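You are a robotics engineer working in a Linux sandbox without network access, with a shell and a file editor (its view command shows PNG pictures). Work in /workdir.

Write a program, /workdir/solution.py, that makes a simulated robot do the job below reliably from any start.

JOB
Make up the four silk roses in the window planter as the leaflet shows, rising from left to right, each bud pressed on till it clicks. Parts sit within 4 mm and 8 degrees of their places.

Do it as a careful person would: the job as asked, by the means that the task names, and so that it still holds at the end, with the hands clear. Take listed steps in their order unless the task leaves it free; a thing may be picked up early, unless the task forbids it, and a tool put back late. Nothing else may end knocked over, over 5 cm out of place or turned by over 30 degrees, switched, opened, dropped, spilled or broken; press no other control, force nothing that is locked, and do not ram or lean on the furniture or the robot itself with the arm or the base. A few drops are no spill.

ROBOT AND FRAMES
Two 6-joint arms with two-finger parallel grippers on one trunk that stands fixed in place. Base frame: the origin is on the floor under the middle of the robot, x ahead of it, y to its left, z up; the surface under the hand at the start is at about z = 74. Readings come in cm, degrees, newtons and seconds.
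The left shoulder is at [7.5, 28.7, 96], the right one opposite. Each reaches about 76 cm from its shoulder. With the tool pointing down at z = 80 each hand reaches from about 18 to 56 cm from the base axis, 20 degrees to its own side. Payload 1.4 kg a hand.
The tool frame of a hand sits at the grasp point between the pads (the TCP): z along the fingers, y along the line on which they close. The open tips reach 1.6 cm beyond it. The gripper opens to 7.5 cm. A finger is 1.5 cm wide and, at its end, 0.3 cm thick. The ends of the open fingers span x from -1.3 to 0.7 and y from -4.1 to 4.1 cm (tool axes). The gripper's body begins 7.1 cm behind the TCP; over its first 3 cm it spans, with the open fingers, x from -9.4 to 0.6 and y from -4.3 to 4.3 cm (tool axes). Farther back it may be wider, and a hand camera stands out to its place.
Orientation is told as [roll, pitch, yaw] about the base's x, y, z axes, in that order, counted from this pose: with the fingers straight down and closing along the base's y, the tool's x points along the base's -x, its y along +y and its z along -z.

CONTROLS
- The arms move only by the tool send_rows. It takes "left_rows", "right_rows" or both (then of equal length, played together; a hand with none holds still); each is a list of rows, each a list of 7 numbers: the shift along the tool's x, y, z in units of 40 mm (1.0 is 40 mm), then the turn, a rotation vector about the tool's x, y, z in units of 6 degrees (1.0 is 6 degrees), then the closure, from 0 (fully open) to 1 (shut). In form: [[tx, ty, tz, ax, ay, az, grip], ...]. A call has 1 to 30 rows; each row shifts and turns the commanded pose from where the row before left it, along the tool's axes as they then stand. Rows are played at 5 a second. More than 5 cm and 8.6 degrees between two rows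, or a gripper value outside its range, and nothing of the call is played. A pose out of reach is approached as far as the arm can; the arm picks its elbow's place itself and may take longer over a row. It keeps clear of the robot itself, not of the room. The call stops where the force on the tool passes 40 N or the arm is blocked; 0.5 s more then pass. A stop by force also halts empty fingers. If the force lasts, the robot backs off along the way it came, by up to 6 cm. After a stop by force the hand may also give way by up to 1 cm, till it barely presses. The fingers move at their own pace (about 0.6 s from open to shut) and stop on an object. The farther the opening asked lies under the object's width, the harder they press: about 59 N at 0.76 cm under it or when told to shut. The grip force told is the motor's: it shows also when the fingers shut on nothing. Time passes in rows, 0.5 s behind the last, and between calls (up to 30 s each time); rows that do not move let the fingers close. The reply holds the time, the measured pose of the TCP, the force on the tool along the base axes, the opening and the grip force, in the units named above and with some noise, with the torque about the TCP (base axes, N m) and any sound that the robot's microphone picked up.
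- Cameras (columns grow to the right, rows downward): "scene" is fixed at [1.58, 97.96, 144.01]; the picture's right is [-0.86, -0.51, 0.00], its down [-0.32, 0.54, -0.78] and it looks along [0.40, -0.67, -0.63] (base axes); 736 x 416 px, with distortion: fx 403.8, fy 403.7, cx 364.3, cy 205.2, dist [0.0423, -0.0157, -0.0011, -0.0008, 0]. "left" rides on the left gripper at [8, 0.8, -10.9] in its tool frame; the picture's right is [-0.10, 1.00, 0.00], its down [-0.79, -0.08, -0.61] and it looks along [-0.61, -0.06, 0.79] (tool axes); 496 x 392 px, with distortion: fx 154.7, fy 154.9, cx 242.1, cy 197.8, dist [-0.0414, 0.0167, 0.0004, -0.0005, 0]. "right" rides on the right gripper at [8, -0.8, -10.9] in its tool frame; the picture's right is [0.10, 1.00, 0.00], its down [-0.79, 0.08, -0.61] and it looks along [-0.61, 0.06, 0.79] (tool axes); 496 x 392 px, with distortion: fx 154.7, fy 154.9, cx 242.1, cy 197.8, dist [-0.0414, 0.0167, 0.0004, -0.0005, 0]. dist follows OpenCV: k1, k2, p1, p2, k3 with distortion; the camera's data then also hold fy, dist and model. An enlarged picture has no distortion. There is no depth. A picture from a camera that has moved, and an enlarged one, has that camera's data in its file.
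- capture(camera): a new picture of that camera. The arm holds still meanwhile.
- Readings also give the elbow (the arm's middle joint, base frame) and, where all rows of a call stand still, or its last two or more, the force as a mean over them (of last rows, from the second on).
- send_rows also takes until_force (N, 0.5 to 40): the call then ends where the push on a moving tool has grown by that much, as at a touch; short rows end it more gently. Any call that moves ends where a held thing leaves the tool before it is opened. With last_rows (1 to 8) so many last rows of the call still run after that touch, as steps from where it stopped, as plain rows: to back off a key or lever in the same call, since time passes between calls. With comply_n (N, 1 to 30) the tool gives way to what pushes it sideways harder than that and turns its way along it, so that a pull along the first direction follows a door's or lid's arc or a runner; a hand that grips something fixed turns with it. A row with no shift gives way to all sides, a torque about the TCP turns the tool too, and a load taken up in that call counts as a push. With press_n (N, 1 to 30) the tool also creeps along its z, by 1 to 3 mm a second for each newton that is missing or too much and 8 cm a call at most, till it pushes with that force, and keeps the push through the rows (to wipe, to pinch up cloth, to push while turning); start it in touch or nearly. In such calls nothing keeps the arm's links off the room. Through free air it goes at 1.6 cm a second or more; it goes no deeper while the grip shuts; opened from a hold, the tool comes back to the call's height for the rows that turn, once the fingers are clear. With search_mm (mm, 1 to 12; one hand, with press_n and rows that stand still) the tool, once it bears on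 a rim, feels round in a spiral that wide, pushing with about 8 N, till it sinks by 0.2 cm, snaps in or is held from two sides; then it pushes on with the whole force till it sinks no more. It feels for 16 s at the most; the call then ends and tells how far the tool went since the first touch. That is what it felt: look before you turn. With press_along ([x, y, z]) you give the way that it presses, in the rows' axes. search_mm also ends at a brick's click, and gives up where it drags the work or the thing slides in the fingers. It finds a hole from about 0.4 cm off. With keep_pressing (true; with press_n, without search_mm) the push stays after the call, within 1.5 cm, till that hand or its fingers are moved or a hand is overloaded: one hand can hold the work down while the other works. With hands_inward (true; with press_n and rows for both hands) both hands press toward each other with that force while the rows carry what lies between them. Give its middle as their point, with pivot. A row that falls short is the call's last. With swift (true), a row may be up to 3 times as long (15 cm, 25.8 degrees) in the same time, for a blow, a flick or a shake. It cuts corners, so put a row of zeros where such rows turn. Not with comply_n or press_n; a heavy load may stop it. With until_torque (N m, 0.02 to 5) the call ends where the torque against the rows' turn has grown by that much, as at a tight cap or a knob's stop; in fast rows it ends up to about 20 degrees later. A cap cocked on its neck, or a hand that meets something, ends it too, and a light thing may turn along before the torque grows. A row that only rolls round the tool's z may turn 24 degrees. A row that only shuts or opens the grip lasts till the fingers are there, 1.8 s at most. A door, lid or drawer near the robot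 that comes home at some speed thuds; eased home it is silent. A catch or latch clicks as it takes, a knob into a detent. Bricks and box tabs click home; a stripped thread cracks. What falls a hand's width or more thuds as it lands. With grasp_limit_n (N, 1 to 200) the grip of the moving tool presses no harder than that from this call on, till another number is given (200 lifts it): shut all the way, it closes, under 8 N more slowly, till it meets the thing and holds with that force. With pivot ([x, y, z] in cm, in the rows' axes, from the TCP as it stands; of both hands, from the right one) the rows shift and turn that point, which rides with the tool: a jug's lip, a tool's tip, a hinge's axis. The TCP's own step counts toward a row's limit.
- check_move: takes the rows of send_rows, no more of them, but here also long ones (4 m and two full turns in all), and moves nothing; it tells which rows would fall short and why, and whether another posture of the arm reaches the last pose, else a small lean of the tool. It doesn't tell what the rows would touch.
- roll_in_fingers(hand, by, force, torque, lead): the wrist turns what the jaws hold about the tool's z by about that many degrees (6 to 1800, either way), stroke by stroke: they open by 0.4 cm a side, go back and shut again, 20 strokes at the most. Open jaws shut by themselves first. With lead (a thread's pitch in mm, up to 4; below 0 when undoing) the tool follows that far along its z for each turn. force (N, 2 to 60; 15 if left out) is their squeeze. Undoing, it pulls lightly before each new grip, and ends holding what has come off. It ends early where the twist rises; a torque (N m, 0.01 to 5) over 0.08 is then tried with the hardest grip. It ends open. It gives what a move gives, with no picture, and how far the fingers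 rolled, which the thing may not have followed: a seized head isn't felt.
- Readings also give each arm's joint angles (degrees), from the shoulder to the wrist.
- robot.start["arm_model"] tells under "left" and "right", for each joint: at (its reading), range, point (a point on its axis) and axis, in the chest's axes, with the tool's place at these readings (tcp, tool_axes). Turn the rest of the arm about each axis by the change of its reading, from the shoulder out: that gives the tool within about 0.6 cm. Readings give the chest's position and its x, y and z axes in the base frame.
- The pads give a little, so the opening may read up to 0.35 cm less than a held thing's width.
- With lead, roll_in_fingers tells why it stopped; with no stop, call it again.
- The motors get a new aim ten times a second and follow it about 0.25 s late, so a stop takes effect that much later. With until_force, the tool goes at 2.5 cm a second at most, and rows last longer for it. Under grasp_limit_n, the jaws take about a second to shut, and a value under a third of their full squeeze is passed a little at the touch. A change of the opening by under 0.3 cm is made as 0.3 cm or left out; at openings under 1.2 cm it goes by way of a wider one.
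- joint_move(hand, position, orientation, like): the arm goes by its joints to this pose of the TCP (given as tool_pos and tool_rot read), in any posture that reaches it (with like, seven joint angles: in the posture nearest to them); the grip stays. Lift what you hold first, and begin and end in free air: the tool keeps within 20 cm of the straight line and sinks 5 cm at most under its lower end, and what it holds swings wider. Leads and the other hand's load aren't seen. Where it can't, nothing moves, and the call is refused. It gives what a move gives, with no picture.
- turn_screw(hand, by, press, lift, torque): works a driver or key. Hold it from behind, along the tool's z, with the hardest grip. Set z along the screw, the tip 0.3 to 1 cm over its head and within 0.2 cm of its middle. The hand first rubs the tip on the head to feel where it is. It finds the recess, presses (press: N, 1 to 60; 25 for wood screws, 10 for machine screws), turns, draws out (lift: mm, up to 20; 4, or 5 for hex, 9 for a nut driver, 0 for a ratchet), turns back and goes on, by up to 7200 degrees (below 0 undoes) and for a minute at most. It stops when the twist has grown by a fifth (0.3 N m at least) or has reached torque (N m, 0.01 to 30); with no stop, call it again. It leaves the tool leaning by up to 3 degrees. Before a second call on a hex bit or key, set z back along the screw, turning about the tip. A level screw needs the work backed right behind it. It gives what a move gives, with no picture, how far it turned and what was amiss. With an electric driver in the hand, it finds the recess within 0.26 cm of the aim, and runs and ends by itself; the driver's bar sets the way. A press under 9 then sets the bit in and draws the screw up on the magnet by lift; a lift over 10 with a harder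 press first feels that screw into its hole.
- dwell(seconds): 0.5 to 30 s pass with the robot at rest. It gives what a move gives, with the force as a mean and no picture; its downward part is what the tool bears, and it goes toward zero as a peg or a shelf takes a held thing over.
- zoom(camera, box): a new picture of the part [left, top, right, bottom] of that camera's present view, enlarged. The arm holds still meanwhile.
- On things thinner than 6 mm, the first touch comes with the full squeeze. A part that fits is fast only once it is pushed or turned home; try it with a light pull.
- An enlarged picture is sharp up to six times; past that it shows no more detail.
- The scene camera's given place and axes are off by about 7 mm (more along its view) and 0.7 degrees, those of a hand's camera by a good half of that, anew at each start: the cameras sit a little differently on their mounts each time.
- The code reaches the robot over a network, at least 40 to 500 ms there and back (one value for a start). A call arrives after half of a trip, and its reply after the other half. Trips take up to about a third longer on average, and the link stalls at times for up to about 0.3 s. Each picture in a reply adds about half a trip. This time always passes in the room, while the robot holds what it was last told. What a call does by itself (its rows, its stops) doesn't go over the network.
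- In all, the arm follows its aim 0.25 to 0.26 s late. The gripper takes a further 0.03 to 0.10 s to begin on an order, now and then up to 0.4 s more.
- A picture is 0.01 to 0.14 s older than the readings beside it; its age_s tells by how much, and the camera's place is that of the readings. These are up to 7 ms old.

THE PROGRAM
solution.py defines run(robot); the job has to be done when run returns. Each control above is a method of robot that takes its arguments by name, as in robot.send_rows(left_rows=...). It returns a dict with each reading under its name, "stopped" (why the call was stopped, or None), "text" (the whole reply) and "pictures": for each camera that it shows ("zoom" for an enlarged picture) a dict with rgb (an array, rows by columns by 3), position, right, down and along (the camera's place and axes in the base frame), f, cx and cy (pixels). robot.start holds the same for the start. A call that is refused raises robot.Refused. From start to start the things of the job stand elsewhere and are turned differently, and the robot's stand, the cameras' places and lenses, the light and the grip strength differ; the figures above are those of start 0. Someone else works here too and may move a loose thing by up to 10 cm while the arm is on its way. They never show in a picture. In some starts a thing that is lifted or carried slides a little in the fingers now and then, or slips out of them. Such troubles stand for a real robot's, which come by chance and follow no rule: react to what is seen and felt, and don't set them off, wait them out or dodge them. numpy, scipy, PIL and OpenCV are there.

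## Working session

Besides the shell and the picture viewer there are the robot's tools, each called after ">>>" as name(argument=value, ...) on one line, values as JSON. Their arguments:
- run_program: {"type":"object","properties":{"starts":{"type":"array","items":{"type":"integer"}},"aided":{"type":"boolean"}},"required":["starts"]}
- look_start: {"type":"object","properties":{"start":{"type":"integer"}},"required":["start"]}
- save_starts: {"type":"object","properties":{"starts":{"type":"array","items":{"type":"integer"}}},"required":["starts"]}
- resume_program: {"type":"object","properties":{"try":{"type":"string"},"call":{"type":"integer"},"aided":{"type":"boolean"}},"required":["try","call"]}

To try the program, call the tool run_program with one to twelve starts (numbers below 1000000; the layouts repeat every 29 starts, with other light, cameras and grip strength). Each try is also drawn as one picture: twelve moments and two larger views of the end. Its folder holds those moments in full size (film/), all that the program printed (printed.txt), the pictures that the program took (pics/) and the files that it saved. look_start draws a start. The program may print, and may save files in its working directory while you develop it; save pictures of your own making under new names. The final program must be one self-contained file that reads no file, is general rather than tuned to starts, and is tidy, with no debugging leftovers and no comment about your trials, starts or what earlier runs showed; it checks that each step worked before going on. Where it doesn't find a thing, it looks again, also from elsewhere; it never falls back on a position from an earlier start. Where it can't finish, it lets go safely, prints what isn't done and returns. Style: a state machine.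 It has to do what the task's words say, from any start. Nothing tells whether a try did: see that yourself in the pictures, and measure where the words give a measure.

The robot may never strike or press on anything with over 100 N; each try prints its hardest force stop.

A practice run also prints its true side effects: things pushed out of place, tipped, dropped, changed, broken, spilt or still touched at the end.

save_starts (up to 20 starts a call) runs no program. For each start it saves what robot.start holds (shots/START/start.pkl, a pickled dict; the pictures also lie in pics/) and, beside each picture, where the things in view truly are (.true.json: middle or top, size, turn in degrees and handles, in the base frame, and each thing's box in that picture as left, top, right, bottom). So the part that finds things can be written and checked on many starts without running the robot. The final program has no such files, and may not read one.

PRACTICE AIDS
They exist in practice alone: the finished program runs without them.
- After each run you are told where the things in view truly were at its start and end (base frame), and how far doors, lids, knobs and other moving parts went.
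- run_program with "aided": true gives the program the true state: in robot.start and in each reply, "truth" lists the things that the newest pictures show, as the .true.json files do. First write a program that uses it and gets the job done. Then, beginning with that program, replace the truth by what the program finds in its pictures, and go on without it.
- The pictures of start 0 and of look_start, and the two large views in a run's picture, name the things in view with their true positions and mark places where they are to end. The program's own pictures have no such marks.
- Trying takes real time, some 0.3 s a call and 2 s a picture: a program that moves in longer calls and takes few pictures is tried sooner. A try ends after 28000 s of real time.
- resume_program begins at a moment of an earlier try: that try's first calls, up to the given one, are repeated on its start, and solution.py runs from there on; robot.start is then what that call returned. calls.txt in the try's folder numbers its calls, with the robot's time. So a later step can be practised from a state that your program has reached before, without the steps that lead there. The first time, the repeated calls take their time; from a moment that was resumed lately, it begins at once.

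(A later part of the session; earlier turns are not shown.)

```bash
cd /workdir && cat src/60_arm.py src/70_plan.py
```

```text
# ---------------------------------------------------------------------------------------------
# Moving an arm
# ---------------------------------------------------------------------------------------------

class Trouble(Exception):
    """A step has not worked."""


DEAD_BAND = np.array([0.2, 0.52, 0.38, 0.32, 0.35, 0.3]) * DEG        # how far friction holds each joint back
TREMBLE = np.outer([0, 2.4, -2.2, 2.0, -1.8, 1.6, -1.4, 1.2, -1.0, 0.8, -0.6, 0], DEAD_BAND * [1, 1, -1, 1, 1, 1])
STIFFNESS = np.array([80.0, 80.0, 80.0, 10.0, 10.0, 10.0])            # N m per radian
PICTURE, PICTURE_CENTRE, FOCAL_LENGTH = np.array([496, 392]), np.array([245, 197]), 153.0
WIDE_BOXES = ([0, 10, 248, 206], [248, 10, 496, 206])


class Arm:
    """One arm, moved by the true poses of its hand. It leads its aim by what friction holds back."""

    def __init__(self, robot, side):
        self.robot, self.side, self.model = robot, side, ArmModel(side)
        self.other = None
        self.read(robot.start)
        self.goal = self.aim = self.q    # the joint readings that are wanted, and those that are commanded
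        self.trim = np.zeros(6)          # how far the aim has to be from the goal, friction aside
        self.closure = 1 - self.opening / FULL_OPEN
        self.part = self.hold = None     # what the hand holds, and its pose in the tool frame

    def read(self, reply):
        R = Rotation.from_euler("xyz", reply[f"{self.side}_tool_rot"], degrees=True).as_matrix() @ TOOL_DOWN
        self.q = joints_for(self.side, pose(R, reply[f"{self.side}_tool_pos"]))
        self.force = np.array(reply.get(f"{self.side}_mean force", reply[f"{self.side}_ft_force"]))
        self.opening = reply[f"{self.side}_gripper_width"]
        self.heard = reply["text"].lower()

    @property
    def tool(self):
        return self.model.tool(self.q)

    @property
    def held(self):
        return self.tool @ self.hold

    def play(self, aims, **options):
        for first in range(0, len(aims), 30):
            poses = forward(self.side, np.array([self.aim, *aims[first:first + 30]]))
            steps = inverse(poses[:-1]) @ poses[1:]
            rows = np.c_[steps[:, :3, 3] / 4, rotvec(steps[:, :3, :3]) / (6 * DEG),
                         np.full(len(steps), np.clip(self.closure, 0, 1))]
            reply = self.robot.send_rows(**{f"{self.side}_rows": rows.tolist()}, **options)
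            self.aim = aims[first + len(rows) - 1]
            self.read(reply)
            self.other.read(reply)
            if reply["stopped"] or "out of reach" in self.heard:
                self.goal, self.aim, self.trim = self.q, self.q, np.zeros(6)
                raise Trouble(f"the {self.side} arm was stopped: {reply['stopped'] or 'out of reach'}")

    def follow(self, path, pace, settle=False):
        """Goes through joint readings at about pace (cm a row); with settle it ends in a fading tremble."""
        path = np.array([self.goal, *path])
        poses = forward(self.side, path)
        steps = inverse(poses[:-1]) @ poses[1:]
        turns = np.maximum(norm(rotvec(steps[:, :3, :3])), abs(np.diff(path, axis=0)).max(1))
        way = np.r_[0, np.cumsum(np.maximum(norm(steps[:, :3, 3]), turns / (1.8 * DEG)) + 1e-9)]
        s = np.linspace(0, 1, int(way[-1] / pace) + 2)
        s = s - 0.3 * np.sin(2 * np.pi * s) / (2 * np.pi)
        rows = np.array([np.interp(s * way[-1], way, joint) for joint in path.T]).T
        leads = np.clip(np.diff(rows, axis=0) / (0.06 * DEG), -1, 1)
        aims = [*rows[1:] + leads * DEAD_BAND, *(path[-1] + TREMBLE if settle else ())]
        self.goal = path[-1]
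        self.play(aims + self.trim)

    def line(self, T, pace=1.0, settle=False):
        self.follow(self.model.joints(straight(self.model.tool(self.goal), T)), pace, settle)

    def poise(self, T, tolerance):
        """Brings the hand to T through free air. Trembling frees the joints of friction; what is left is trimmed."""
        for _ in range(3):
            self.line(T, settle=True)
            tip = self.hold[:3, 3] if self.part else np.zeros(3)
            note('poise', transform(self.tool - T, tip))  #DEV
            if norm(transform(self.tool - T, tip)) < tolerance:
                break
            self.trim = np.clip(self.trim + 0.8 * (self.goal - self.q), -2 * DEG, 2 * DEG)

    def lower(self, T, settle=False):
        """Brings the held part gently toward T and returns how far above it the part stays."""
        self.line(T @ inverse(self.hold), 0.3, settle)
        return (self.held - T)[2, 3]

    def bear(self, force):
        """Sets the aim so far beyond the goal that the hand, held up there, pushes with this force (N)."""
        tips = transform(self.model.tool(self.goal + np.r_[np.zeros((1, 6)), 1e-4 * np.eye(6)]), self.hold[:3, 3])
        torques = (tips[1:] - tips[0]) / 1e-4 @ force / 100
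        give = torques * (1 / STIFFNESS + self.model.errors[6:12]) + np.tanh(torques / 0.2) * DEAD_BAND
        self.shift_aim(self.goal + self.trim + give)

    def relax(self):
        """Takes the aim back to where the hand is, so that it pushes on nothing."""
        self.goal = self.q
        self.shift_aim(self.goal + self.trim)

    def shift_aim(self, aim):
        self.play(np.linspace(self.aim, aim, int(abs(aim - self.aim).max() / DEG) + 2)[1:])

    def grip(self, force):
        self.closure = 1.0
        self.play([self.aim] * 2, grasp_limit_n=force)

    def open(self, width):
        self.closure = 1 - width / FULL_OPEN
        self.play([self.aim] * 2)

    def zoom(self, box):
        picture = self.robot.zoom(camera=self.side, box=[int(round(b)) for b in box])["pictures"]["zoom"]
        return View(self.model, picture, self.opening, (self.other.model, self.other.q, self.other.opening))

    def look(self, points, margin):
        """An enlarged picture of the points and of so much around them."""
        local = transform(inverse(self.model.camera(self.q)), points)
        pixels = local[:, :2] / np.maximum(local[:, 2:], 1) * FOCAL_LENGTH + PICTURE_CENTRE
        needed = np.ptp(pixels, axis=0) + 2 * margin * FOCAL_LENGTH / max(local[:, 2].mean(), 1)
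        size = PICTURE * np.clip((needed / PICTURE).max(), 1 / 6, 0.7)
        corner = np.clip((pixels.min(0) + pixels.max(0) - size) / 2, 0, PICTURE - size)
        return self.zoom([*corner, *corner + size])


# ---------------------------------------------------------------------------------------------
# Planning: free ways, viewpoints and grasps
# ---------------------------------------------------------------------------------------------

SPINS = pose(about(2, np.arange(30) * 12 * DEG), np.zeros(3))
GRIP_POINTS = {(-0.25, 0, 0.8): 0.0, (-0.05, 0, 1.25): 2.5}           # in the tool frame, each with its cost
TUCKED = np.array([-20, 110, 60, 0, 0]) * DEG
HOVER, MOUTH_GAP = 6.0, 1.5              # how high a hand waits over a grasp, and a part over its socket or stem
REGRASP_COST = 4.0


def hand_beads(opening):
    """Balls (centre in the tool frame, radius) that fill the fingers, the gripper and the camera."""
    heights, back, front, _ = np.array(FINGER_SECTIONS[::-1]).T
    beads = []
    for z, count in ((1.45, 3), (0.9, 3), (0.2, 3), (-0.7, 3), (-1.8, 3), (-3.2, 3), (-5.2, 4)):
        r = 0.15 + 0.15 * (1.45 - z)
        across = np.linspace(np.interp(z, heights, back) + r, np.interp(z, heights, front) - r, count)
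        beads += [(x, side * (opening / 2 + r), z, r) for x in across for side in (-1, 1)]
    beads += [(x, y, -8.3, 2.2) for x in (-7.8, -4.4, -1.0) for y in (-2.8, 0, 2.8)]
    beads += [(-4.4, 0, z, 3.6) for z in (-12, -16.5)] + [(x, 0, -12, 1.2) for x in (0.5, 3, 5.5)]
    return np.array(beads + [(8.6, 0, -11.8, 2.4)])


def body_beads(model, tools, opening):
    """Centres and radii of balls that fill the whole arm, for each pose of its hand."""
    shoulder, elbow, pitch, _, _ = link_frames(model.side, model.posture(tools), model.flaws)
    hand = hand_beads(opening)
    links = [transform(shoulder, np.outer([12, 19, 26], Z)), transform(elbow, np.outer([7, 13, 19, 25], Z)),
             transform(pitch, [(0, 0, 4), (-4, 0, WRIST_LINK), (-7.5, 0, WRIST_LINK)])]
    return np.concatenate([transform(tools, hand[:, :3]), *links], -2), np.r_[hand[:, 3], np.full(10, 4.2)]


def open_width(shape):
    return min(shape.grip_width + 1.6, FULL_OPEN)


def seat_depth(shape):
    return SEATS.get(shape, SOCKET_DEPTH)


def seat_spins(shape):
    """The turns, against the planter, with which a part may sit on its rose."""
    return SPINS[::15] @ pose(about(2, LEAF_HEADING), np.zeros(3)) if shape is SPRIG else SPINS


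@functools.cache
def grasps_of(shape):
    """Poses of the hand in the part's frame, by spin and by kind, and what each costs (infinite: it won't do)."""
    kinds = [(pose(R, height * Z - R @ point), cost) for height in shape.grip_heights
             for point, cost in GRIP_POINTS.items() for R in about(1, np.arange(-180, 180, 10) * DEG) @ TOOL_DOWN]
    grasps = SPINS[:, None] @ np.array([grasp for grasp, _ in kinds])
    costs = np.tile([cost for _, cost in kinds], (len(SPINS), 1))
    jutting = shape.skin[norm(shape.skin[:, :2]) > shape.grip_width / 2 + 0.17]
    if len(jutting):
        beads = hand_beads(shape.grip_width)
        gaps = cKDTree(jutting).query(transform(grasps, beads[:, :3]), distance_upper_bound=4)[0] - beads[:, 3]
        costs[gaps.min(-1) < 0.35] = np.inf
    if shape is CALYX:                   # the pads take one sepal on one side and two on the other
        costs[np.arange(len(SPINS)) % 3 > 0] += 4
    return grasps, costs


class Planner:
    def __init__(self, world, arms):
        self.world, self.arms, self.random = world, arms, np.random.default_rng(0)

    def clearance(self, arm, points, but=(), other_tool=None):
        """How far the points are from all things and, given the pose of its hand, from the other arm."""
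        gaps = self.world.clearance(points, but)
        if other_tool is not None:
            centres, radii = body_beads(arm.other.model, other_tool, arm.other.opening)
            distances, nearest = cKDTree(centres.reshape(-1, 3)).query(points, distance_upper_bound=14)
            gaps = np.minimum(gaps, distances - 1.7 * radii[nearest % len(radii)])
        return gaps

    def gaps(self, arm, tools, opening, but=(), other_tool=None):
        """The room around each ball of the arm, for each pose of its hand."""
        centres, radii = body_beads(arm.model, tools, opening)
        return self.clearance(arm, centres, but, other_tool) - radii

    def route(self, arm, goal):
        """Joint readings along a free way to the goal, over raised postures where need be."""
        def detours(q):
            tucked = np.r_[q[0], TUCKED]
            raised = shifted(arm.model.tool(q), np.outer([4, 9, 16], Z))
            return [q, *arm.model.joints(raised)[arm.model.slack(raised) > DEG], (q + tucked) / 2, tucked,
                    *(q - np.outer([10, 22, 35], np.eye(6)[1]) * DEG)]

        def steps(a, b):
            return np.linspace(a, b, int(abs(a - b).max() / (2 * DEG)) + 2)[1:]

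        def room(path):
            tools = arm.model.tool(path)
            gaps = self.gaps(arm, tools, arm.opening, other_tool=arm.other.tool).min(1)
            if arm.part:
                load = transform(tools @ arm.hold, arm.part.shape.marrow)
                gaps = np.minimum(gaps, self.clearance(arm, load, other_tool=arm.other.tool).min(1))
            return gaps

        def cost(a, b):
            gaps = room(steps(a, b))
            return len(gaps) + 2 * (np.maximum(3.5 - gaps, 0) ** 2).sum() + 500 * np.maximum(0.6 - gaps, 0).sum()

        starts, ends = ([(cost(q, via), via) for via in detours(q)] for q in (arm.q, goal))
        pairs = [(out + back, a, b) for out, a in starts for back, b in ends]
        least, path = np.inf, None
        for known, a, b in sorted(pairs, key=lambda pair: pair[0]):
            if known + len(steps(a, b)) < least and (total := known + cost(a, b)) < least:
                least, path = total, np.concatenate([steps(arm.q, a), steps(a, b), steps(b, goal)])
        gaps = room(path)
        if gaps.min() < min(gaps[0], gaps[-1], 0) - 0.3:
            raise Trouble(f"the {arm.side} arm has no free way")
        return path

    def viewpoint(self, arm, point, distance, slope, unlike=(), but=(), other_tool=None):
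        """Cost and pose of the hand for a clear look down at the point, at about this distance and slope.

        The look is to cross those from the places in unlike.
        """
        bearing, dip, stretch, turn, pitch = self.random.uniform(
            [-np.pi, slope - 15 * DEG, 1, -50 * DEG, 0], [np.pi, slope + 20 * DEG, 2.6, 50 * DEG, 80 * DEG], (8000, 5)).T
        sights = about(2, bearing) @ about(1, dip) @ X
        R, camera = about(2, bearing + turn) @ about(1, -pitch) @ TOOL_DOWN, arm.model.camera_in_tool()
        tools = pose(R, point - (distance * stretch)[:, None] * sights - R @ camera[:3, 3])
        local = transform(inverse(tools @ camera), point)
        column, row = local[:, :2].T / np.maximum(local[:, 2], 1e-3)
        usable = (abs(column) < 0.8) & (row > -0.85) & (row < -0.4) & (arm.model.slack(tools) > 5 * DEG)
        costs = 1.5 * stretch + ((dip - slope) / (25 * DEG)) ** 2
        for eye in unlike:
            costs += 4 * (unit(sights[:, :2]) @ unit((point - eye)[:2])) ** 4
        best = np.flatnonzero(usable)[np.argsort(costs[usable])[:250]]
        tools, other_tool = tools[best], arm.other.tool if other_tool is None else other_tool
        lines = point - sights[best, None] * np.r_[-12:0:3, 3:distance:1.5][:, None]
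        blocked = np.clip(2.5 - self.clearance(arm, lines, but, other_tool), 0, 2.5).sum(1)
        room = self.gaps(arm, tools, FULL_OPEN, other_tool=other_tool).min(1)
        costs = np.where(room > 2.5, costs[best] + 0.6 * blocked, np.inf)
        return (costs.min(), tools[costs.argmin()]) if len(best) else (np.inf, None)

    def hand_costs(self, arm, tools, opening, lift, but=()):
        """What it costs to come down from so high to each pose of the hand; infinite where it can't be done."""
        costs = np.full(tools.shape[:-2], np.inf)
        slack = np.minimum(arm.model.slack(tools), arm.model.slack(shifted(tools, lift * Z)))
        usable = (slack > 4 * DEG) & (tools[..., 2, 2] < 0.1)
        costs[usable] = 8 * DEG / slack[usable] + (tools[usable][:, 2, 1] / 0.35) ** 2
        for height in (0, 0.4 * lift, lift):
            usable = np.isfinite(costs)
            gaps = self.gaps(arm, shifted(tools[usable], height * Z), opening, but)
            costs[usable] += np.where(gaps.min(1) > 0, 6 * (np.maximum(0.7 - gaps, 0) ** 2).sum(1), np.inf)
        return costs

    def fitting_costs(self, arm, part, rose, tools):
        """The same at the part's seat, where a hand that leans outward sees best what it does."""
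        costs = self.hand_costs(arm, tools, open_width(part.shape), seat_depth(part.shape) + MOUTH_GAP,
                                [part, *self.world.rose(rose)[:1]])
        return costs + ((np.arctan2(-tools[..., 2, 0], -tools[..., 2, 2]) - 32 * DEG) / (20 * DEG)) ** 2

    def seats(self, part, rose):
        return self.world.mouth(rose) @ shifted(seat_spins(part.shape), -seat_depth(part.shape) * Z)

    def grasp_costs(self, part, T, but=()):
        """By arm, spin and kind, the cost of each grasp of the part at T."""
        grasps, own = grasps_of(part.shape)
        costs = np.array([own, own])
        for arm, cost in zip(self.arms, costs):
            cost[own < np.inf] += self.hand_costs(arm, T @ grasps[own < np.inf], open_width(part.shape), HOVER, but)
        return costs

    def direct_costs(self, part, rose):
        """By arm, spin and kind of grasp, the cost of fitting the part to the rose."""
        tools = self.seats(part, rose)[0] @ grasps_of(part.shape)[0]
        costs = np.array([self.fitting_costs(arm, part, rose, tools) for arm in self.arms])
        return best_of_alike(costs, len(seat_spins(part.shape)))

    def rests(self, part, direct, lying):
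        """Poses in which the part may be set down, the cost from each on, and that of each grasp by way of them."""
        shape, poses, costs = part.shape, [], []
        for spot in self.world.free_spots(part, 6):
            poses += list(shifted(SPINS, spot))
            first = self.grasp_costs(part, poses[-len(SPINS)], [part])
            own = np.nan_to_num(grasps_of(shape)[1], posinf=1e3)
            costs += [np.roll(first - own, -k, 1) + own for k in range(len(SPINS))]
        for spot, spin in itertools.product(self.world.free_spots(part, 2), SPINS[::4]) if lying else ():
            for R in (spin @ pose(about(1, np.pi / 2), np.zeros(3)) @ SPINS[:1])[:, :3, :3]:
                T = pose(R, spot - R @ shape.middle - (shape.skin @ R[2]).min() * Z)
                alike = SPINS[::len(SPINS) // (shape.leaves or len(SPINS))]
                poses += list(T @ alike)
                costs += [self.grasp_costs(part, T, [part])] * len(alike)
        poses, costs = np.array(poses), best_of_alike(np.array(costs), shape.leaves or len(SPINS))
        costs[self.world.clearance(transform(poses, shape.marrow), [part], table=False).min(1) < 1.2] = np.inf
        by_rest = np.inf
        for _ in range(3):
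            onward = (costs + np.minimum(direct, by_rest)).min((1, 2, 3)) + REGRASP_COST
            by_rest = (costs + onward[:, None, None, None]).min(0)
        return poses, onward, by_rest

    def best_grasp(self, parts, rose):
        """Cost, part, arm and grasp for bringing one of these like parts to the rose."""
        direct, plans = self.direct_costs(parts[0], rose), []
        here = {part: self.grasp_costs(part, part.T) for part in parts}
        for regrasp, lying in ((False, False), (True, False), (True, True)):
            for part in parts:
                costs = here[part] + (self.rests(part, direct, lying)[2] if regrasp else direct)
                side, spin, kind = np.unravel_index(costs.argmin(), costs.shape)
                plans.append((costs.min(), part, self.arms[side], grasps_of(part.shape)[0][spin, kind]))
            best = min(plans, key=lambda plan: plan[0])
            if best[0] < here[best[1]].min() + direct.min() + REGRASP_COST * (1 + 2 * regrasp):
                break
        return best

    def best_place(self, arm, rose):
        """The pose to which the held part goes next, and whether that is its seat on the rose."""
        part, grasp = arm.part, inverse(arm.hold)
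        seats, direct = self.seats(part, rose), self.direct_costs(part, rose)
        costs = self.fitting_costs(arm, part, rose, seats @ grasp)
        best = costs.min() - 1, seats[costs.argmin()], True
        for lying in (False, True):
            if best[0] < direct.min() + REGRASP_COST * (1 + 2 * lying):
                break
            poses, onward, _ = self.rests(part, direct, lying)
            costs = np.minimum(onward, 1e3) + self.hand_costs(arm, poses @ grasp, open_width(part.shape), HOVER)
            best = min(best, (costs.min(), poses[costs.argmin()], False), key=lambda place: place[0])
        if best[0] == np.inf:
            raise Trouble(f"there is no place for the {part}")
        return best[1:]


def best_of_alike(costs, count):
    """For costs by spin and kind, the least among the count spins that come to the same."""
    folded = costs.reshape(*costs.shape[:-2], count, -1, costs.shape[-1])
    return np.broadcast_to(folded.min(-3, keepdims=True), folded.shape).reshape(costs.shape).copy()
```

```bash
cd /workdir && cat src/30_calib.py; cat build.sh dev/harness.py resume.py fm.py
```

```text
# ---------------------------------------------------------------------------------------------
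# Calibration
# ---------------------------------------------------------------------------------------------

WORK_LOW, WORK_HIGH = np.array([14.0, -54.0]), np.array([76.0, 90.0])


def balance_white(model, views):
    spots = lattice([22, -35, TABLE_Z], [58, 70, TABLE_Z], 1.0)
    colours = []
    for view in views:
        column, row = np.rint(view.project(spots[view.label_at(spots) != HIDDEN])).astype(int).T
        colours.append(view.rgb[row, column] + 1.0)
    colours = np.concatenate(colours)
    bright = colours[colours[:, 2] > np.percentile(colours[:, 2], 35)]
    model.white = np.median(bright / bright.mean(1, keepdims=True), axis=0)


def keypoints(view):
    """Two sets of (rays in the camera's frame, descriptors): of the picture, and of it seen from above."""
    sift = cv2.SIFT_create(nfeatures=600, contrastThreshold=0.008, enable_precise_upscale=True)
    grey = cv2.GaussianBlur(cv2.cvtColor(view.rgb, cv2.COLOR_RGB2GRAY), (0, 0), 0.7)
    usable = cv2.erode((view.labels != HIDDEN).astype(np.uint8), np.ones((41, 41)))
    usable = cv2.erode(usable, np.ones((13, 13)), borderValue=0)
    side, scale = 600, 0.12
    square = corners([0, 0], [side, side])
    local = (np.c_[(square - side / 2) * scale, np.full(4, TABLE_Z - view.eye[2])]) @ view.T[:3, :3]
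    to_camera = np.linalg.lstsq(np.c_[square, np.ones(4)], local, rcond=None)[0].T
    flags = cv2.INTER_LINEAR | cv2.WARP_INVERSE_MAP
    above = cv2.warpPerspective(grey, view.K @ to_camera, (side, side), flags=flags, borderMode=cv2.BORDER_REPLICATE)
    above_usable = cv2.warpPerspective(usable, view.K @ to_camera, (side, side), flags=flags)
    sets = []
    for image, mask, to_ray in ((grey, usable, np.linalg.inv(view.K)), (above, above_usable, to_camera)):
        found = [k for k in sift.detect(image, mask) if k.size < 14 and to_ray[2] @ [*k.pt, 1] > 0]
        if image is above:
            found = list({k.pt: k for k in found}.values())
            for k in found:
                k.angle = 0
        if len(found) < 3:
            sets.append(None)
            continue
        found, descriptors = sift.compute(image, found)
        rays = unit(np.array([[*k.pt, 1] for k in found]) @ to_ray.T)
        sets.append((rays, np.sqrt(descriptors / descriptors.sum(1, keepdims=True))))
    return sets


def match_views(views):
    """Rows of (view, other view, ray in the one, ray in the other) for spots seen in both."""
    sets = [keypoints(view) for view in views]
    rows = []
    for i, j in itertools.combinations(range(len(views)), 2):
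        if norm(views[i].eye - views[j].eye) < 3:
            continue
        for a, b in zip(sets[i], sets[j]):
            if a and b:
                distance = np.sqrt(np.maximum(2 - 2 * a[1] @ b[1].T, 0))
                nearest = distance.argmin(1)
                best, second = np.partition(distance, 1, axis=1)[:, :2].T
                mutual = distance.argmin(0)[nearest] == np.arange(len(nearest))
                good = np.flatnonzero(mutual & (best < 0.75 * second) & (best < 0.4))
                rows += [np.r_[i, j, a[0][k], b[0][nearest[k]]] for k in good]
    return np.array(rows)


def intersect_matches(views, matches):
    """For each match the angle by which its two rays miss each other, how far off they meet, and where."""
    cameras = np.zeros((len(views), 4, 4))
    for model in {view.model for view in views}:
        own = [i for i, view in enumerate(views) if view.model is model]
        cameras[own] = model.camera(np.array([views[i].q for i in own]))
    A, B = cameras[matches[:, 0].astype(int)], cameras[matches[:, 1].astype(int)]
    a = np.einsum("nij,nj->ni", A[:, :3, :3], matches[:, 2:5])
    b = np.einsum("nij,nj->ni", B[:, :3, :3], matches[:, 5:])
    base, across = B[:, :3, 3] - A[:, :3, 3], np.cross(a, b)
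    miss = (base * across).sum(1) / np.hypot(norm(np.cross(base, a)), norm(np.cross(base, b)))
    reach = (np.cross(base, b) * across).sum(1) / (norm(across) ** 2 + 1e-12)
    return miss, reach, A[:, :3, 3] + reach[:, None] * a, norm(across)


def calibrate_arms(models, views):
    """Fits the arms' errors so that the pictures agree. Returns how many matches agree for each arm."""
    matches = match_views(views)
    usual, spread = np.tile(ArmModel.USUAL, len(models)), np.tile(ArmModel.SPREAD, len(models))

    def residuals(errors):
        """The rays' misses, then how far each hand is from its reading in an ordinary posture."""
        for model, own in zip(models, np.split(errors, len(models))):
            model.set_errors(own)
        off = [(m.flange(JOINT_USUAL) - forward(m.side, JOINT_USUAL))[:3, 3] for m in models]
        return np.concatenate([intersect_matches(views, matches)[0], *off])

    errors = usual
    for step in range(24):
        noise = max(0.0012, 0.06 * 0.7 ** step)
        r = residuals(errors)
        if step % 8 == 0:
            miss, reach, _, _ = intersect_matches(views, matches)
            matches = matches[(abs(miss) < 6 * noise) & ((reach > 8) | (step == 0))]
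            _, pair, count = np.unique(matches[:, :2], axis=0, return_inverse=True, return_counts=True)
            share = 1 / (1 + count[pair] / 15)
            r = residuals(errors)
            J = np.array([(residuals(errors + nudge) - r) / 1e-5 for nudge in np.eye(len(errors)) * 1e-5]).T
        weight = np.r_[share / (noise * (1 + (r[:len(share)] / noise / 2) ** 2)) ** 2,
                       np.full(3 * len(models), 0.4 ** -2)]
        errors = errors - np.linalg.solve(J.T @ (J * weight[:, None]) + np.diag(spread ** -2.0),
                                          J.T @ (weight * r) + (errors - usual) / spread ** 2)
    matches = matches[abs(residuals(errors)[:len(matches)]) < 0.003]
    counts = [sum(views[int(i)].model is model for i in matches[:, :2].ravel()) for model in models]
    _, _, spots, parallax = intersect_matches(views, matches)
    return min(counts), spots[parallax > 0.2]


def levelling(spots):
    """The rigid motion that lays the plane under the lowest of the spots on the table."""
    middle = np.r_[(WORK_LOW + WORK_HIGH) / 2, TABLE_Z]
    on_table = ((spots[:, :2] > WORK_LOW + 6) & (spots[:, :2] < WORK_HIGH - 6)).all(1)
    near = spots[on_table & (abs(spots[:, 2] - TABLE_Z) < 3)] - middle
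    planes = lattice([-1.0, -0.3, -1.6], [1.0, 0.3, 1.6], 0.05) * [0.03, 0.03, 1]
    scores = []
    for batch in np.array_split(planes, 40):
        above = near[:, 2] - batch[:, :2] @ near[:, :2].T - batch[:, 2:]
        scores.append((np.exp(-(above / 0.12) ** 2) - (above < -0.25)).sum(1))
    slope_x, slope_y, height = planes[np.concatenate(scores).argmax()]
    R = swing([-slope_x, -slope_y, 1], Z)
    return pose(R, middle - R @ (middle + height * Z))


def calibrate_fingers(model, groups):
    """Finds the fingertips in the arm's own pictures; each group shows the same part of its view."""
    means = []
    for views in groups:
        mean = copy.copy(groups[0][0])
        mean.f, mean.centre, mean.size = views[0].f, views[0].centre, views[0].size
        mean.rgb = np.mean([view.rgb for view in views], 0).astype(np.uint8)
        grey = mean.rgb.mean(-1)
        mean.labels = np.where(grey < 0.68 * np.median(grey), DARK, PLAIN)
        means.append(mean)
    fingers = [Piece(points, DARK, 0.03) for points in finger_pieces(means[0].opening, TIP_SECTIONS)]
    fit = fit_outline(fingers, means[0].tool, means, [0.3 * DEG] * 3 + [0.4] * 3, slack=0.7, blur=0)
    if fit.agreement > 0.6:
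        model.fingers = inverse(model.flange(means[0].q)) @ fit.T


#!/bin/bash
# build.sh            -> dev/core.py (library for offline tests), solution.py (with logging harness + extra files)
# build.sh final      -> clean solution.py
cd /workdir; (cat src/*.py; echo 'def note(*a): pass'; echo 'def checkpoint(*a): pass') > dev/core.py
if [ "$1" = final ]; then cat src/*.py | grep -v '#DEV' > solution.py; else cat src/*.py dev/harness.py "$@" > solution.py; fi


# ---- dev harness ----
import pickle as _pk, traceback as _tb, time as _time, io as _io, base64 as _b64, re as _re, zlib as _zl
np.set_printoptions(precision=2,suppress=True,linewidth=220)
class Rec:
    def __init__(s,robot,n=0): s.robot=robot;s.start=robot.start;s.Refused=robot.Refused;s.n=n;s.f=open('rec.pkl','wb');s.t=robot.start.get('time',0);_pk.dump(('start',{},robot.start),s.f)
    def __getattr__(s,name):
        def call(**kw):
            r=getattr(s.robot,name)(**kw);s.n+=1;s.t=r.get('time',s.t)
            if r.get('stopped') or 'out of reach' in r['text']: note('STOP',r['text'][:260])
            if name!='zoom' or KEEP_PICS: _pk.dump((name,kw,r),s.f);s.f.flush()
            if name!='zoom' and _snd(r['text']): note('SOUND',_snd(r['text']))
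            return r
        return call
def _snd(t): return ' '.join(l for l in t.splitlines() if _re.search('sound|heard|click|thud|crack',l.lower()))[:150]
def sound(arm): return ''
def _fmt(a):
    if isinstance(a,Fit): return f'<{a.agreement:.2f} '+' '.join(f'{f:.1f}/{s:.1f}' for f,s in zip(a.found,a.sought))+f' d{a.doubt:.2f} #{getattr(a,"pic","")}>'
    return f'{a:.2f}' if isinstance(a,float) else str(a)
def note(*a):
    for x in a:
        if isinstance(x,Fit) and not hasattr(x,'pic'):
            _G['k']=x.pic=_G.get('k',0)+1
            pieces,views=x.used
            if views: cv2.imwrite(f'f{x.pic}.jpg',np.hstack([_draw(v,pieces,x.T,f'{x.pic} {a[0]}') for v in views[:4]]),[cv2.IMWRITE_JPEG_QUALITY,92])
    _G['log'].write(' '.join(map(_fmt,a))+'\n');_G['log'].flush()
def print(*a): note('PRINT',*a)
def _draw(v,pieces,T,title,size=300):
    P=transform(T,np.concatenate([p.points for p in pieces]));c=(P.min(0)+P.max(0))/2;r=norm(P-c).max()*1.1+1
    s=size/2/(r*v.f/max(v.depth(c),1));p=v.project(c);up=unit(v.project(c+0.3*Z+0.02*X)-p);R=np.array([[-up[1],up[0]],[-up[0],-up[1]]])*s
    A=np.c_[R,size/2-R@p];src=v.rgb[...,::-1].copy();h=v.labels==HIDDEN;src[h,0]=np.minimum(src[h,0],225)+30
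    im=cv2.warpAffine(src,A,(size,size),flags=cv2.INTER_CUBIC);im=(255*(im/255.)**.7).astype(np.uint8)
    for q in v.project(outline(v,pieces,T)[0])@A[:,:2].T+A[:,2]:
        x,y=np.rint(q).astype(int)
        if 0<=x<size and 0<=y<size: im[y,x]=(255,255,255) if (x+y)%2 else (0,0,255)
    cv2.putText(im,title,(2,12),0,.45,(255,0,0));return im
_fit=fit_outline
def fit_outline(pieces,T,views,*a,**k):
    f=_fit(pieces,T,views,*a,**k);f.used=pieces,views;return f
_G={};KEEP_PICS=True;RESUME=None;STOP=None
_SH=STEMS+[SPRIG,CALYX,RING,BUD]
_CL={c.__name__:c for c in (Job,Arm,ArmModel,World,Planner,Part,Block)}
def _freeze(job):
    objs=[];ids={}
    class P(_pk.Pickler):
        def persistent_id(s,o):
            if isinstance(o,Rec): return ('robot',0)
            if isinstance(o,Shape): return ('shape',_SH.index(o))
            if isinstance(o,State): return ('state',o.name)
            if type(o).__name__ in _CL:
                if id(o) not in ids: ids[id(o)]=len(objs);objs.append(o)
                return ('obj',ids[id(o)])
    out=[];objs.append(job);ids[id(job)]=0
    for o in objs:
        b=_io.BytesIO();P(b).dump({k:v for k,v in o.__dict__.items() if k!='dbg'});out.append((type(o).__name__,b.getvalue()))
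    return _zl.compress(_pk.dumps(out))
def _thaw(data,robot):
    data=_pk.loads(_zl.decompress(data));objs=[object.__new__(_CL[n]) for n,_ in data]
    class U(_pk.Unpickler):
        def persistent_load(s,p): return {'robot':lambda i:robot,'shape':_SH.__getitem__,'state':State.__getitem__,'obj':objs.__getitem__}[p[0]](p[1])
    for o,(_,b) in zip(objs,data): o.__dict__.update(U(_io.BytesIO(b)).load())
    return objs[0]
class _Stop(Exception): pass
def checkpoint(job):
    r=job.robot;done=20-len(job.open_steps())
    note(f'== {job.state.name} call {r.n} t {r.t:.0f} cpu {_time.process_time():.0f} done {done}')
    _pk.dump((r.n,job.state.name,_freeze(job)),_G['st']);_G['st'].flush()
    if STOP and STOP(job,done): raise _Stop
def run(robot):
    _G['log']=open('log.txt','w');_G['st']=open('states.pkl','wb');job=None
    try:
        if RESUME: job=_thaw(_b64.b64decode(RESUME[1]),Rec(robot,RESUME[0]));patch(job)
        else: job=Job(Rec(robot))
        job.run()
    except _Stop: note('stopped by harness')
    except Exception: note('CRASH',_tb.format_exc())
    note('END done',20-len(job.open_steps()),'t',job.robot.t,'cpu',_time.process_time())
def patch(job): pass
"""resume.py RUN CALL [STATE] [extra code] -> builds solution.py resuming from that checkpoint"""
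import sys,pickle,base64,subprocess
run,n=sys.argv[1],int(sys.argv[2]);f=open(f'/workdir/runs/{run}/states.pkl','rb');hit=None
while True:
    try: r=pickle.load(f)
    except EOFError: break
    if r[0]==n and (len(sys.argv)<4 or sys.argv[3] in('',r[1])) and not hit: hit=r
open('/tmp/resume_extra.py','w').write(f'RESUME=({n},{base64.b64encode(hit[2])!r})\n'+(sys.argv[4]+'\n' if len(sys.argv)>4 else ''))
subprocess.run(['/workdir/build.sh','/tmp/resume_extra.py']);print(hit[:2])
"""fm.py RUN cols n1 n2.. -> pics/m.png"""
import sys,cv2,numpy as np
run,cols=sys.argv[1],int(sys.argv[2]);t=[]
for n in sys.argv[3:]:
    if ':' in n: run,n=n.split(':')
    im=cv2.imread(f'/workdir/runs/{run}/f{n}.jpg');t+=np.hsplit(im,im.shape[1]//300)
t+=[t[0]*0]*(-len(t)%cols)
cv2.imwrite('/workdir/pics/m.png',np.vstack([np.hstack(t[i:i+cols]) for i in range(0,len(t),cols)]))
```

View /workdir/start0/pics/000_scene.png

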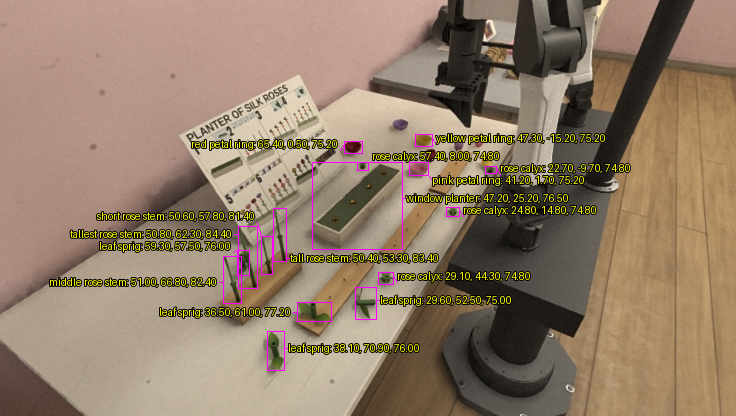

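View /workdir/pics/leaflet.png

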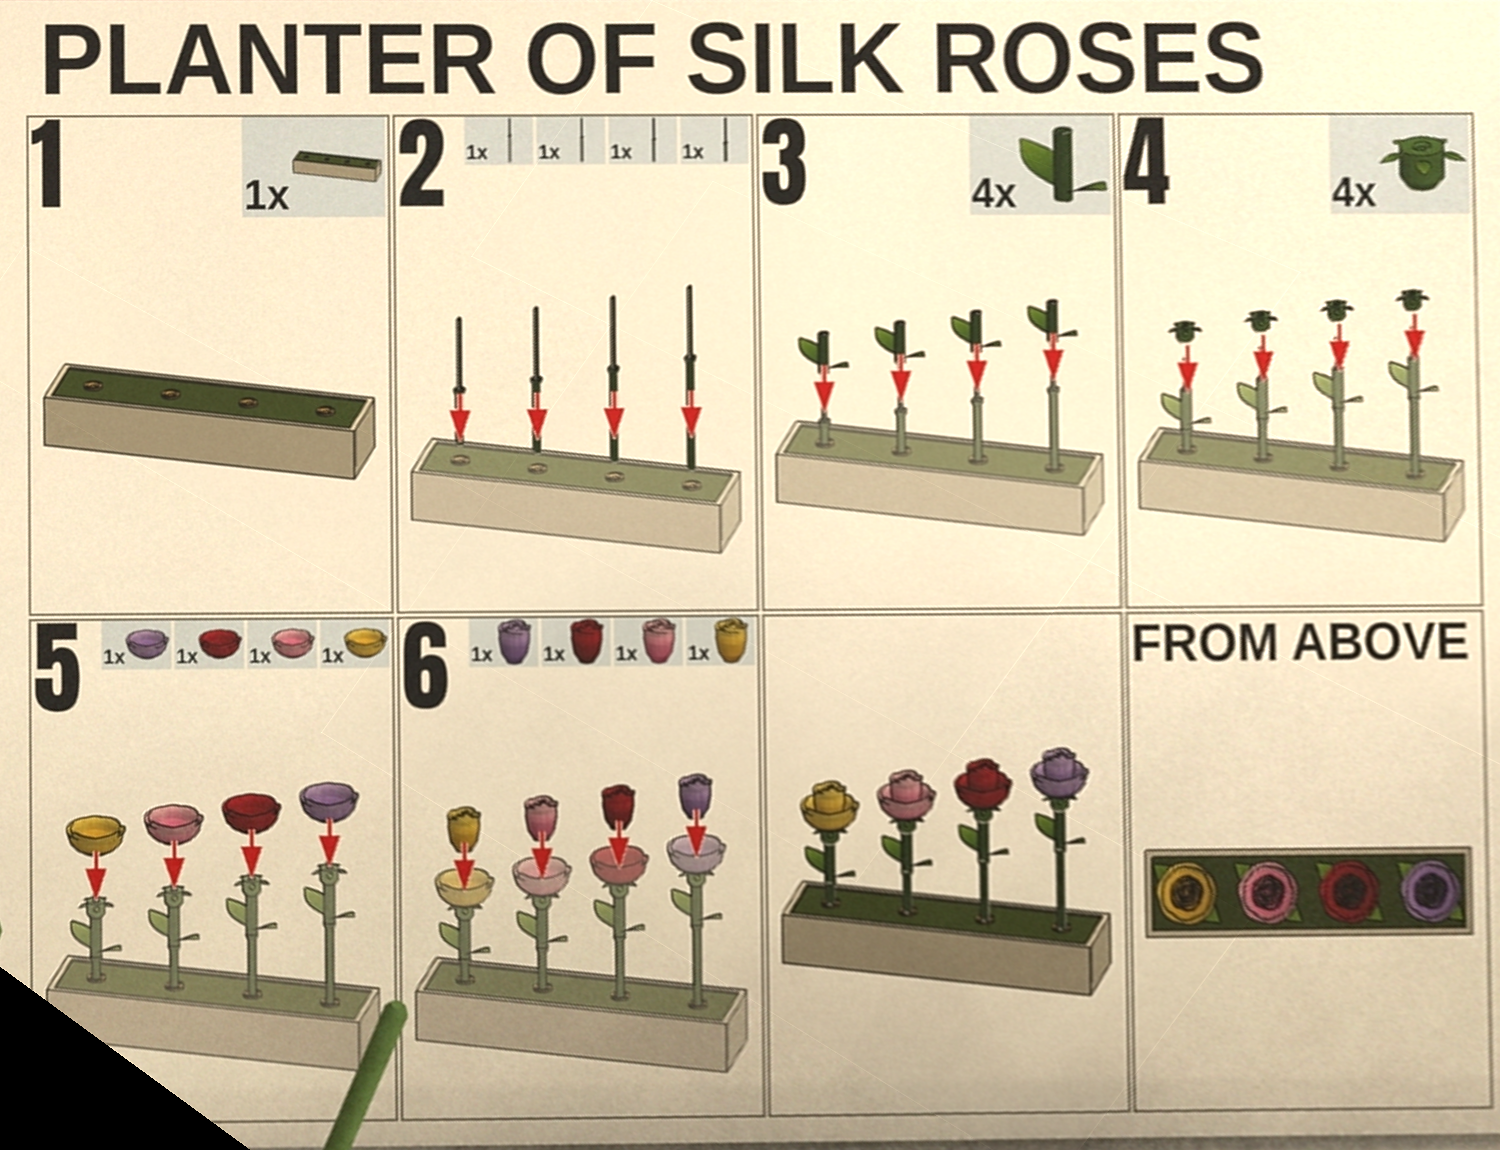

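```bash
cd /workdir && cat /tmp/x.py; ls runs/012_start10 | head -20; grep -v "^ see\|^poise\|^ pair" runs/012_start10/log.txt | cut -c1-170 | tail -70; cat dev/dl.py; cat dev/t_plan.py
```

```text
STOP=lambda job,done: len(job.world.rose(0))>=5 and len(job.world.rose(3))>=5
Job.open_steps=lambda self:[(p.shape,p.colour,i%4) for i,p in enumerate(self.world.parts) if len(self.world.rose(i%4))<=i//4 and i%4 in (0,3)]
calls.txt
f1.jpg
f10.jpg
f11.jpg
f12.jpg
f13.jpg
f14.jpg
f15.jpg
f16.jpg
f17.jpg
f18.jpg
f19.jpg
f2.jpg
f20.jpg
f21.jpg
f22.jpg
f23.jpg
f24.jpg
f25.jpg
f26.jpg
thread -3.90 [ 0.01 -0.01  0.29] [ 2.  -1.1  4.6]
== RELEASE call 153 t 298 cpu 33 done 11
 offset [0.02 0.07 0.2 ] res 0.02
sits [0.02 0.07 0.2 ]
== CHOOSE call 158 t 302 cpu 33 done 12
choose leaf sprig [51.05 57.45 76.07] tilt 0.00 left 0.38
== PICK call 158 t 302 cpu 33 done 12
confirm <0.97 19.5/19.6 d0.11 #45> [-0.09  0.05  0.07]
confirm <0.95 19.0/19.5 19.0/19.8 d0.10 #46> [-0.08 -0.03  0.15]
at grasp [-0.21  0.14 -0.15]
gripped 1.00 [-0.    0.02  0.04]
hold <0.93 14.0/14.6 d0.14 #48> [ 0.11 -0.32 -0.01] at [-0.24  0.09  0.77]
== CARRY call 168 t 325 cpu 33 done 12
carry True [52.41 22.94 81.53] [-12.06  32.4   94.75  25.18 -15.02 -25.28]
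== AIM call 174 t 348 cpu 34 done 12
hold <0.93 13.7/14.7 6.3/6.3 d0.04 #51> [-0.16 -0.2   0.26] at [-0.28  0.06  0.74]
 offset [-0.08 -0.03  0.14] res 0.01
aim off [-0.23  0.01  0.01] 0.45
== THREAD call 179 t 358 cpu 34 done 12
thread -0.70 [ 0.09 -0.04  0.15] [-2.4  1.2  1.2]
thread -1.30 [ 0.11 -0.08  0.31] [ 0.2 -0.1  1.4]
thread -2.20 [ 0.09 -0.06  0.09] [-0.3 -1.1  1. ]
thread -3.70 [ 0.16 -0.11  0.38] [0.7 0.5 0.7]
thread -5.20 [ 0.15 -0.08  0.15] [0.  0.9 0.9]
thread -6.40 [ 0.16 -0.11  0.23] [0.  0.  2.3]
thread -7.50 [ 0.15 -0.12  0.28] [0.4 0.5 0.1]
== RELEASE call 186 t 370 cpu 34 done 12
 offset [-0.01  0.02  0.25] res 0.03
sits [-0.01  0.02  0.25]
== CHOOSE call 191 t 374 cpu 34 done 13
choose leaf sprig [34.59 29.   76.  ] tilt 0.00 left 1.33
== PICK call 191 t 374 cpu 35 done 13
confirm <0.98 24.4/24.5 d0.14 #60> [ 0.08 -0.27  0.09]
confirm <0.98 24.1/24.3 24.4/24.9 d0.11 #61> [-0.01  0.09  0.05]
at grasp [ 0.04 -0.06  0.13]
gripped 0.96 [ 0.04 -0.04  0.12]
hold <0.91 16.7/17.8 d0.13 #63> [1.42 1.16 0.91] at [-0.32  0.09  0.6 ]
== CARRY call 201 t 399 cpu 35 done 13
carry True [55.78 -0.83 87.53] [-35.09  38.42  81.88   8.27 -14.18 -11.52]
== AIM call 206 t 418 cpu 35 done 13
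hold <0.88 18.3/20.9 8.4/8.8 d0.03 #66> [ 0.75 -0.18  1.03] at [-0.32  0.1   0.61]
 offset [ 0.14 -0.01  0.02] res 0.01
aim off [0.06 0.07 0.14] 1.30
== THREAD call 211 t 428 cpu 36 done 13
thread -0.70 [-0.01  0.02  0.19] [ 0.6 -0.1  1.3]
thread -1.30 [-0.04  0.09  0.05] [0.3 0.1 1. ]
thread -2.20 [0.01 0.07 0.13] [-0.2 -0.6  1.2]
thread -3.70 [-0.15  0.12  0.18] [ 0.6 -0.5  1.2]
thread -5.20 [-0.12  0.07 -0.09] [0.9 0.5 1. ]
thread -6.40 [-0.14  0.12  0.1 ] [ 0.4 -0.2  2. ]
thread -7.50 [-0.13  0.04  0.17] [-0.5  0.8  0.4]
== RELEASE call 218 t 440 cpu 36 done 13
 offset [ 0.04 -0.02  0.07] res 0.02
sits [ 0.04 -0.02  0.07]
== CHOOSE call 223 t 444 cpu 36 done 14
choose calyx [43.01 22.45 74.85] tilt 0.00 left 2.83
== PICK call 223 t 444 cpu 37 done 14
confirm <0.95 11.1/11.3 d0.13 #75> [0.15 0.32 0.04]
confirm <0.90 10.1/11.3 10.6/11.3 d0.12 #76> [ 0.04 -0.04 -0.06]
at grasp [-0.03 -0.06 -0.06]
gripped 0.00 [0.37 0.27 0.06]
PRINT pick: the calyx doesn't show in the hand
== RECOVER call 234 t 472 cpu 37 done 14
== AIM call 234 t 472 cpu 37 done 14
PRINT aim: the calyx doesn't show in the hand
== RECOVER call 236 t 472 cpu 37 done 14
== AIM call 236 t 472 cpu 37 done 14
PRINT aim: the calyx doesn't show in the hand
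== RECOVER call 238 t 472 cpu 37 done 14
END done 14 t 472.00 cpu 37.00
from core import *
import pickle,sys,time,json,glob
sys.path.insert(0,'..');from mont import mont
np.set_printoptions(precision=2,suppress=True,linewidth=220)
def records(run):
    out=[]
    with open(f'/workdir/runs/{run}/rec.pkl','rb') as f:
        while True:
            try: out.append(pickle.load(f))
            except Exception: return out
def rq(r,h): return joints_for(h,pose(Rotation.from_euler('xyz',r[h+'_tool_rot'],degrees=True).as_matrix()@TOOL_DOWN,r[h+'_tool_pos']))
def load(run,cal=True,models=None):
    if models is None:
        models={h:ArmModel(h) for h in SHOULDER}
        if cal:
            for h,(e,w,*f) in pickle.load(open(f'/workdir/dev/cal/{"L" if cal==2 else ""}{run}.pkl','rb')).items():
                models[h].set_errors(e);models[h].white=w
                if f: models[h].fingers=f[0]
    V=[]
    for n,(name,kw,r) in enumerate(records(run)):
        if 'left_tool_pos' in r: last=r
        if name=='zoom':
            h=kw['camera'];o='left' if h=='right' else 'right'
            v=View(models[h],r['pictures']['zoom'],last[h+'_gripper_width'],(models[o],rq(last,o),last[o+'_gripper_width']));v.n=n;v.box=kw['box'];V.append(v)
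    return models,V
def truth(s):
    seen={}
    for f in sorted(glob.glob(f'/workdir/shots/{s%29}/pics/*.true.json')):
        for t in json.load(open(f))['things']: seen[(t['name'],tuple(t['centre']))]=t
    return [seen[k] for k in sorted(seen)]
def tri(obs):
    A=np.zeros((3,3));b=np.zeros(3)
    for v,p in obs:
        d=v.rays(p);M=np.eye(3)-np.outer(d,d);A+=M;b+=M@v.eye
    x=np.linalg.solve(A,b);return x,np.array([norm(np.cross(x-v.eye,v.rays(p))) for v,p in obs])
def plane_view(v,o,ex,ey,w,h,s=60,grid=True):
    """warp picture onto plane o+a*ex+b*ey, a in w, b in h (b up)"""
    a,b=np.meshgrid(np.arange(w[0],w[1],1/s),np.arange(h[1],h[0],-1/s))
    px=v.project(o+a[...,None]*ex+b[...,None]*ey).astype(np.float32)
    im=cv2.remap(v.rgb[...,::-1].copy(),px[...,0],px[...,1],cv2.INTER_CUBIC);im=(255*(im/255.)**.7).astype(np.uint8)
    if grid:
        for x in np.arange(np.ceil(w[0]),w[1]):
            im[::3,int(round((x-w[0])*s))]=(255,255,0);cv2.putText(im,f'{x:.0f}',(int((x-w[0])*s)+2,10),0,.35,(0,0,255))
        for y in np.arange(np.floor(h[1]),h[0],-1):
            im[int(round((h[1]-y)*s)),::3]=(255,255,0);cv2.putText(im,f'{y:.0f}',(0,int((h[1]-y)*s)-2),0,.35,(0,0,255))
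    return im
def draw(v,pieces,T,c=None,r=None,size=200,col=(0,0,255)):
    P=transform(T,np.concatenate([p.points for p in pieces]))
    c=(P.min(0)+P.max(0))/2 if c is None else c
    r=r or norm(P-c).max()*1.2
    s=size/2/(r*v.f/max(v.depth(c),1));p=v.project(c);up=unit(v.project(c+0.3*Z+0.02*X)-p);R=np.array([[-up[1],up[0]],[-up[0],-up[1]]])*s
    A=np.c_[R,size/2-R@p]
    src=v.rgb[...,::-1].copy();src[v.labels==HIDDEN,0]=np.minimum(src[v.labels==HIDDEN,0],215)+40
    im=cv2.warpAffine(src,A,(size,size),flags=cv2.INTER_CUBIC);im=(255*(im/255.)**.75).astype(np.uint8)
    pts=outline(v,pieces,T)[0]
    for q in v.project(pts)@A[:,:2].T+A[:,2]:
        x,y=np.rint(q).astype(int)
        if 0<=x<size and 0<=y<size: im[y,x]=col if pieces[0].colour not in(RED,PINK) else (255,255,0)
    return im
def text(im,t,y=10): cv2.putText(im,t,(2,y),0,.38,(255,0,0));return im
def true_pose(t,shape):
    return pose(about(2,t['yaw']*DEG),np.array(t['centre'])-shape.middle)
def aims(run):
    """per send_rows call: (n, side, aim joint rows, q after, reply, kw)"""
    R=records(run);r=R[0][2];T={h:forward(h,rq(r,h)) for h in SHOULDER};out=[]
    for n,(name,kw,r) in enumerate(R):
        if name!='send_rows': continue
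        for h in SHOULDER:
            A=[]
            for row in kw.get(h+'_rows',[]):
                row=np.array(row);T[h]=T[h]@pose(rot(row[3:6]*6*DEG),row[:3]*4);A.append(joints_for(h,T[h]))
            if A: out.append((n,h,np.array(A),rq(r,h),r,kw))
    return out
def job_at(run,n,state=None):
    """the Job as it was at the last checkpoint at or before call n"""
    import core
    g=dict(core.__dict__);src=open('/workdir/dev/harness.py').read();exec(src,g)
    f=open(f'/workdir/runs/{run}/states.pkl','rb');hit=None
    while True:
        try: r=pickle.load(f)
        except EOFError: break
        if r[0]<=n and state in (None,r[1]): hit=r
    return g['_thaw'](hit[2],None)
def views_of(run,job):
    n0=pickle.load(open(f'/workdir/runs/{run}/states.pkl','rb'))[0]
    return {v.n+n0:v for v in load(run,models={a.side:a.model for a in job.arms})[1]}
from dl import *
import os
class A: pass
def world(s):
    f=f'/tmp/world{s}.pkl'
    if not os.path.exists(f):
        run=f'009_start{s}';models,V=load(run,2);P=np.load(f'cal/L{run}.npy')
        W=World();W.find_leaflet(P);W.find_rack(V);W.find_trays(V);W.find_planter(V);W.find_stems(V);W.find_parts(V)
        pickle.dump((models,[p.T for p in W.parts],W.planter,W.rack,W.leaflet,W.trays),open(f,'wb'))
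    W=World();models,Ts,W.planter,W.rack,W.leaflet,W.trays=pickle.load(open(f,'rb'))
    for p,T in zip(W.parts,Ts): p.T=T
    W.find_room();arms=[]
    for h,az in (('left',60),('right',-40)):
        a=A();a.side=h;a.model=models[h];a.q=np.r_[az*DEG,TUCKED];a.tool=a.model.tool(a.q);a.opening=7.5;a.part=None;arms.append(a)
    arms[0].other,arms[1].other=arms[::-1]
    return W,arms
if __name__=='__main__':
  for s in map(int,sys.argv[1:]):
    W,arms=world(s);P=Planner(W,arms);t=time.process_time();out=[]
    for i,p in enumerate(W.parts):
        k=i%4;here=P.grasp_costs(p,p.T);d=P.direct_costs(p,k);c=here+d;tag=''
        if c.min()>6:
            for ly in (False,True):
                poses,on,by=P.rests(p,d,ly)
                if (here+by).min()<c.min(): c=here+by;tag='**' if ly else '*'
                if c.min()<99: break
        a=np.unravel_index(c.argmin(),c.shape)
        out.append(f'{"LR"[a[0]]}{c.min():.0f}{tag}'+(f'(h{here.min():.0f} d{d.min():.0f})' if c.min()>12 else '')+(' |' if k==3 else ''))
        p.T=P.seats(p,k)[0];p.rose=k
    print(s,f'{time.process_time()-t:.0f}s',*out)
```

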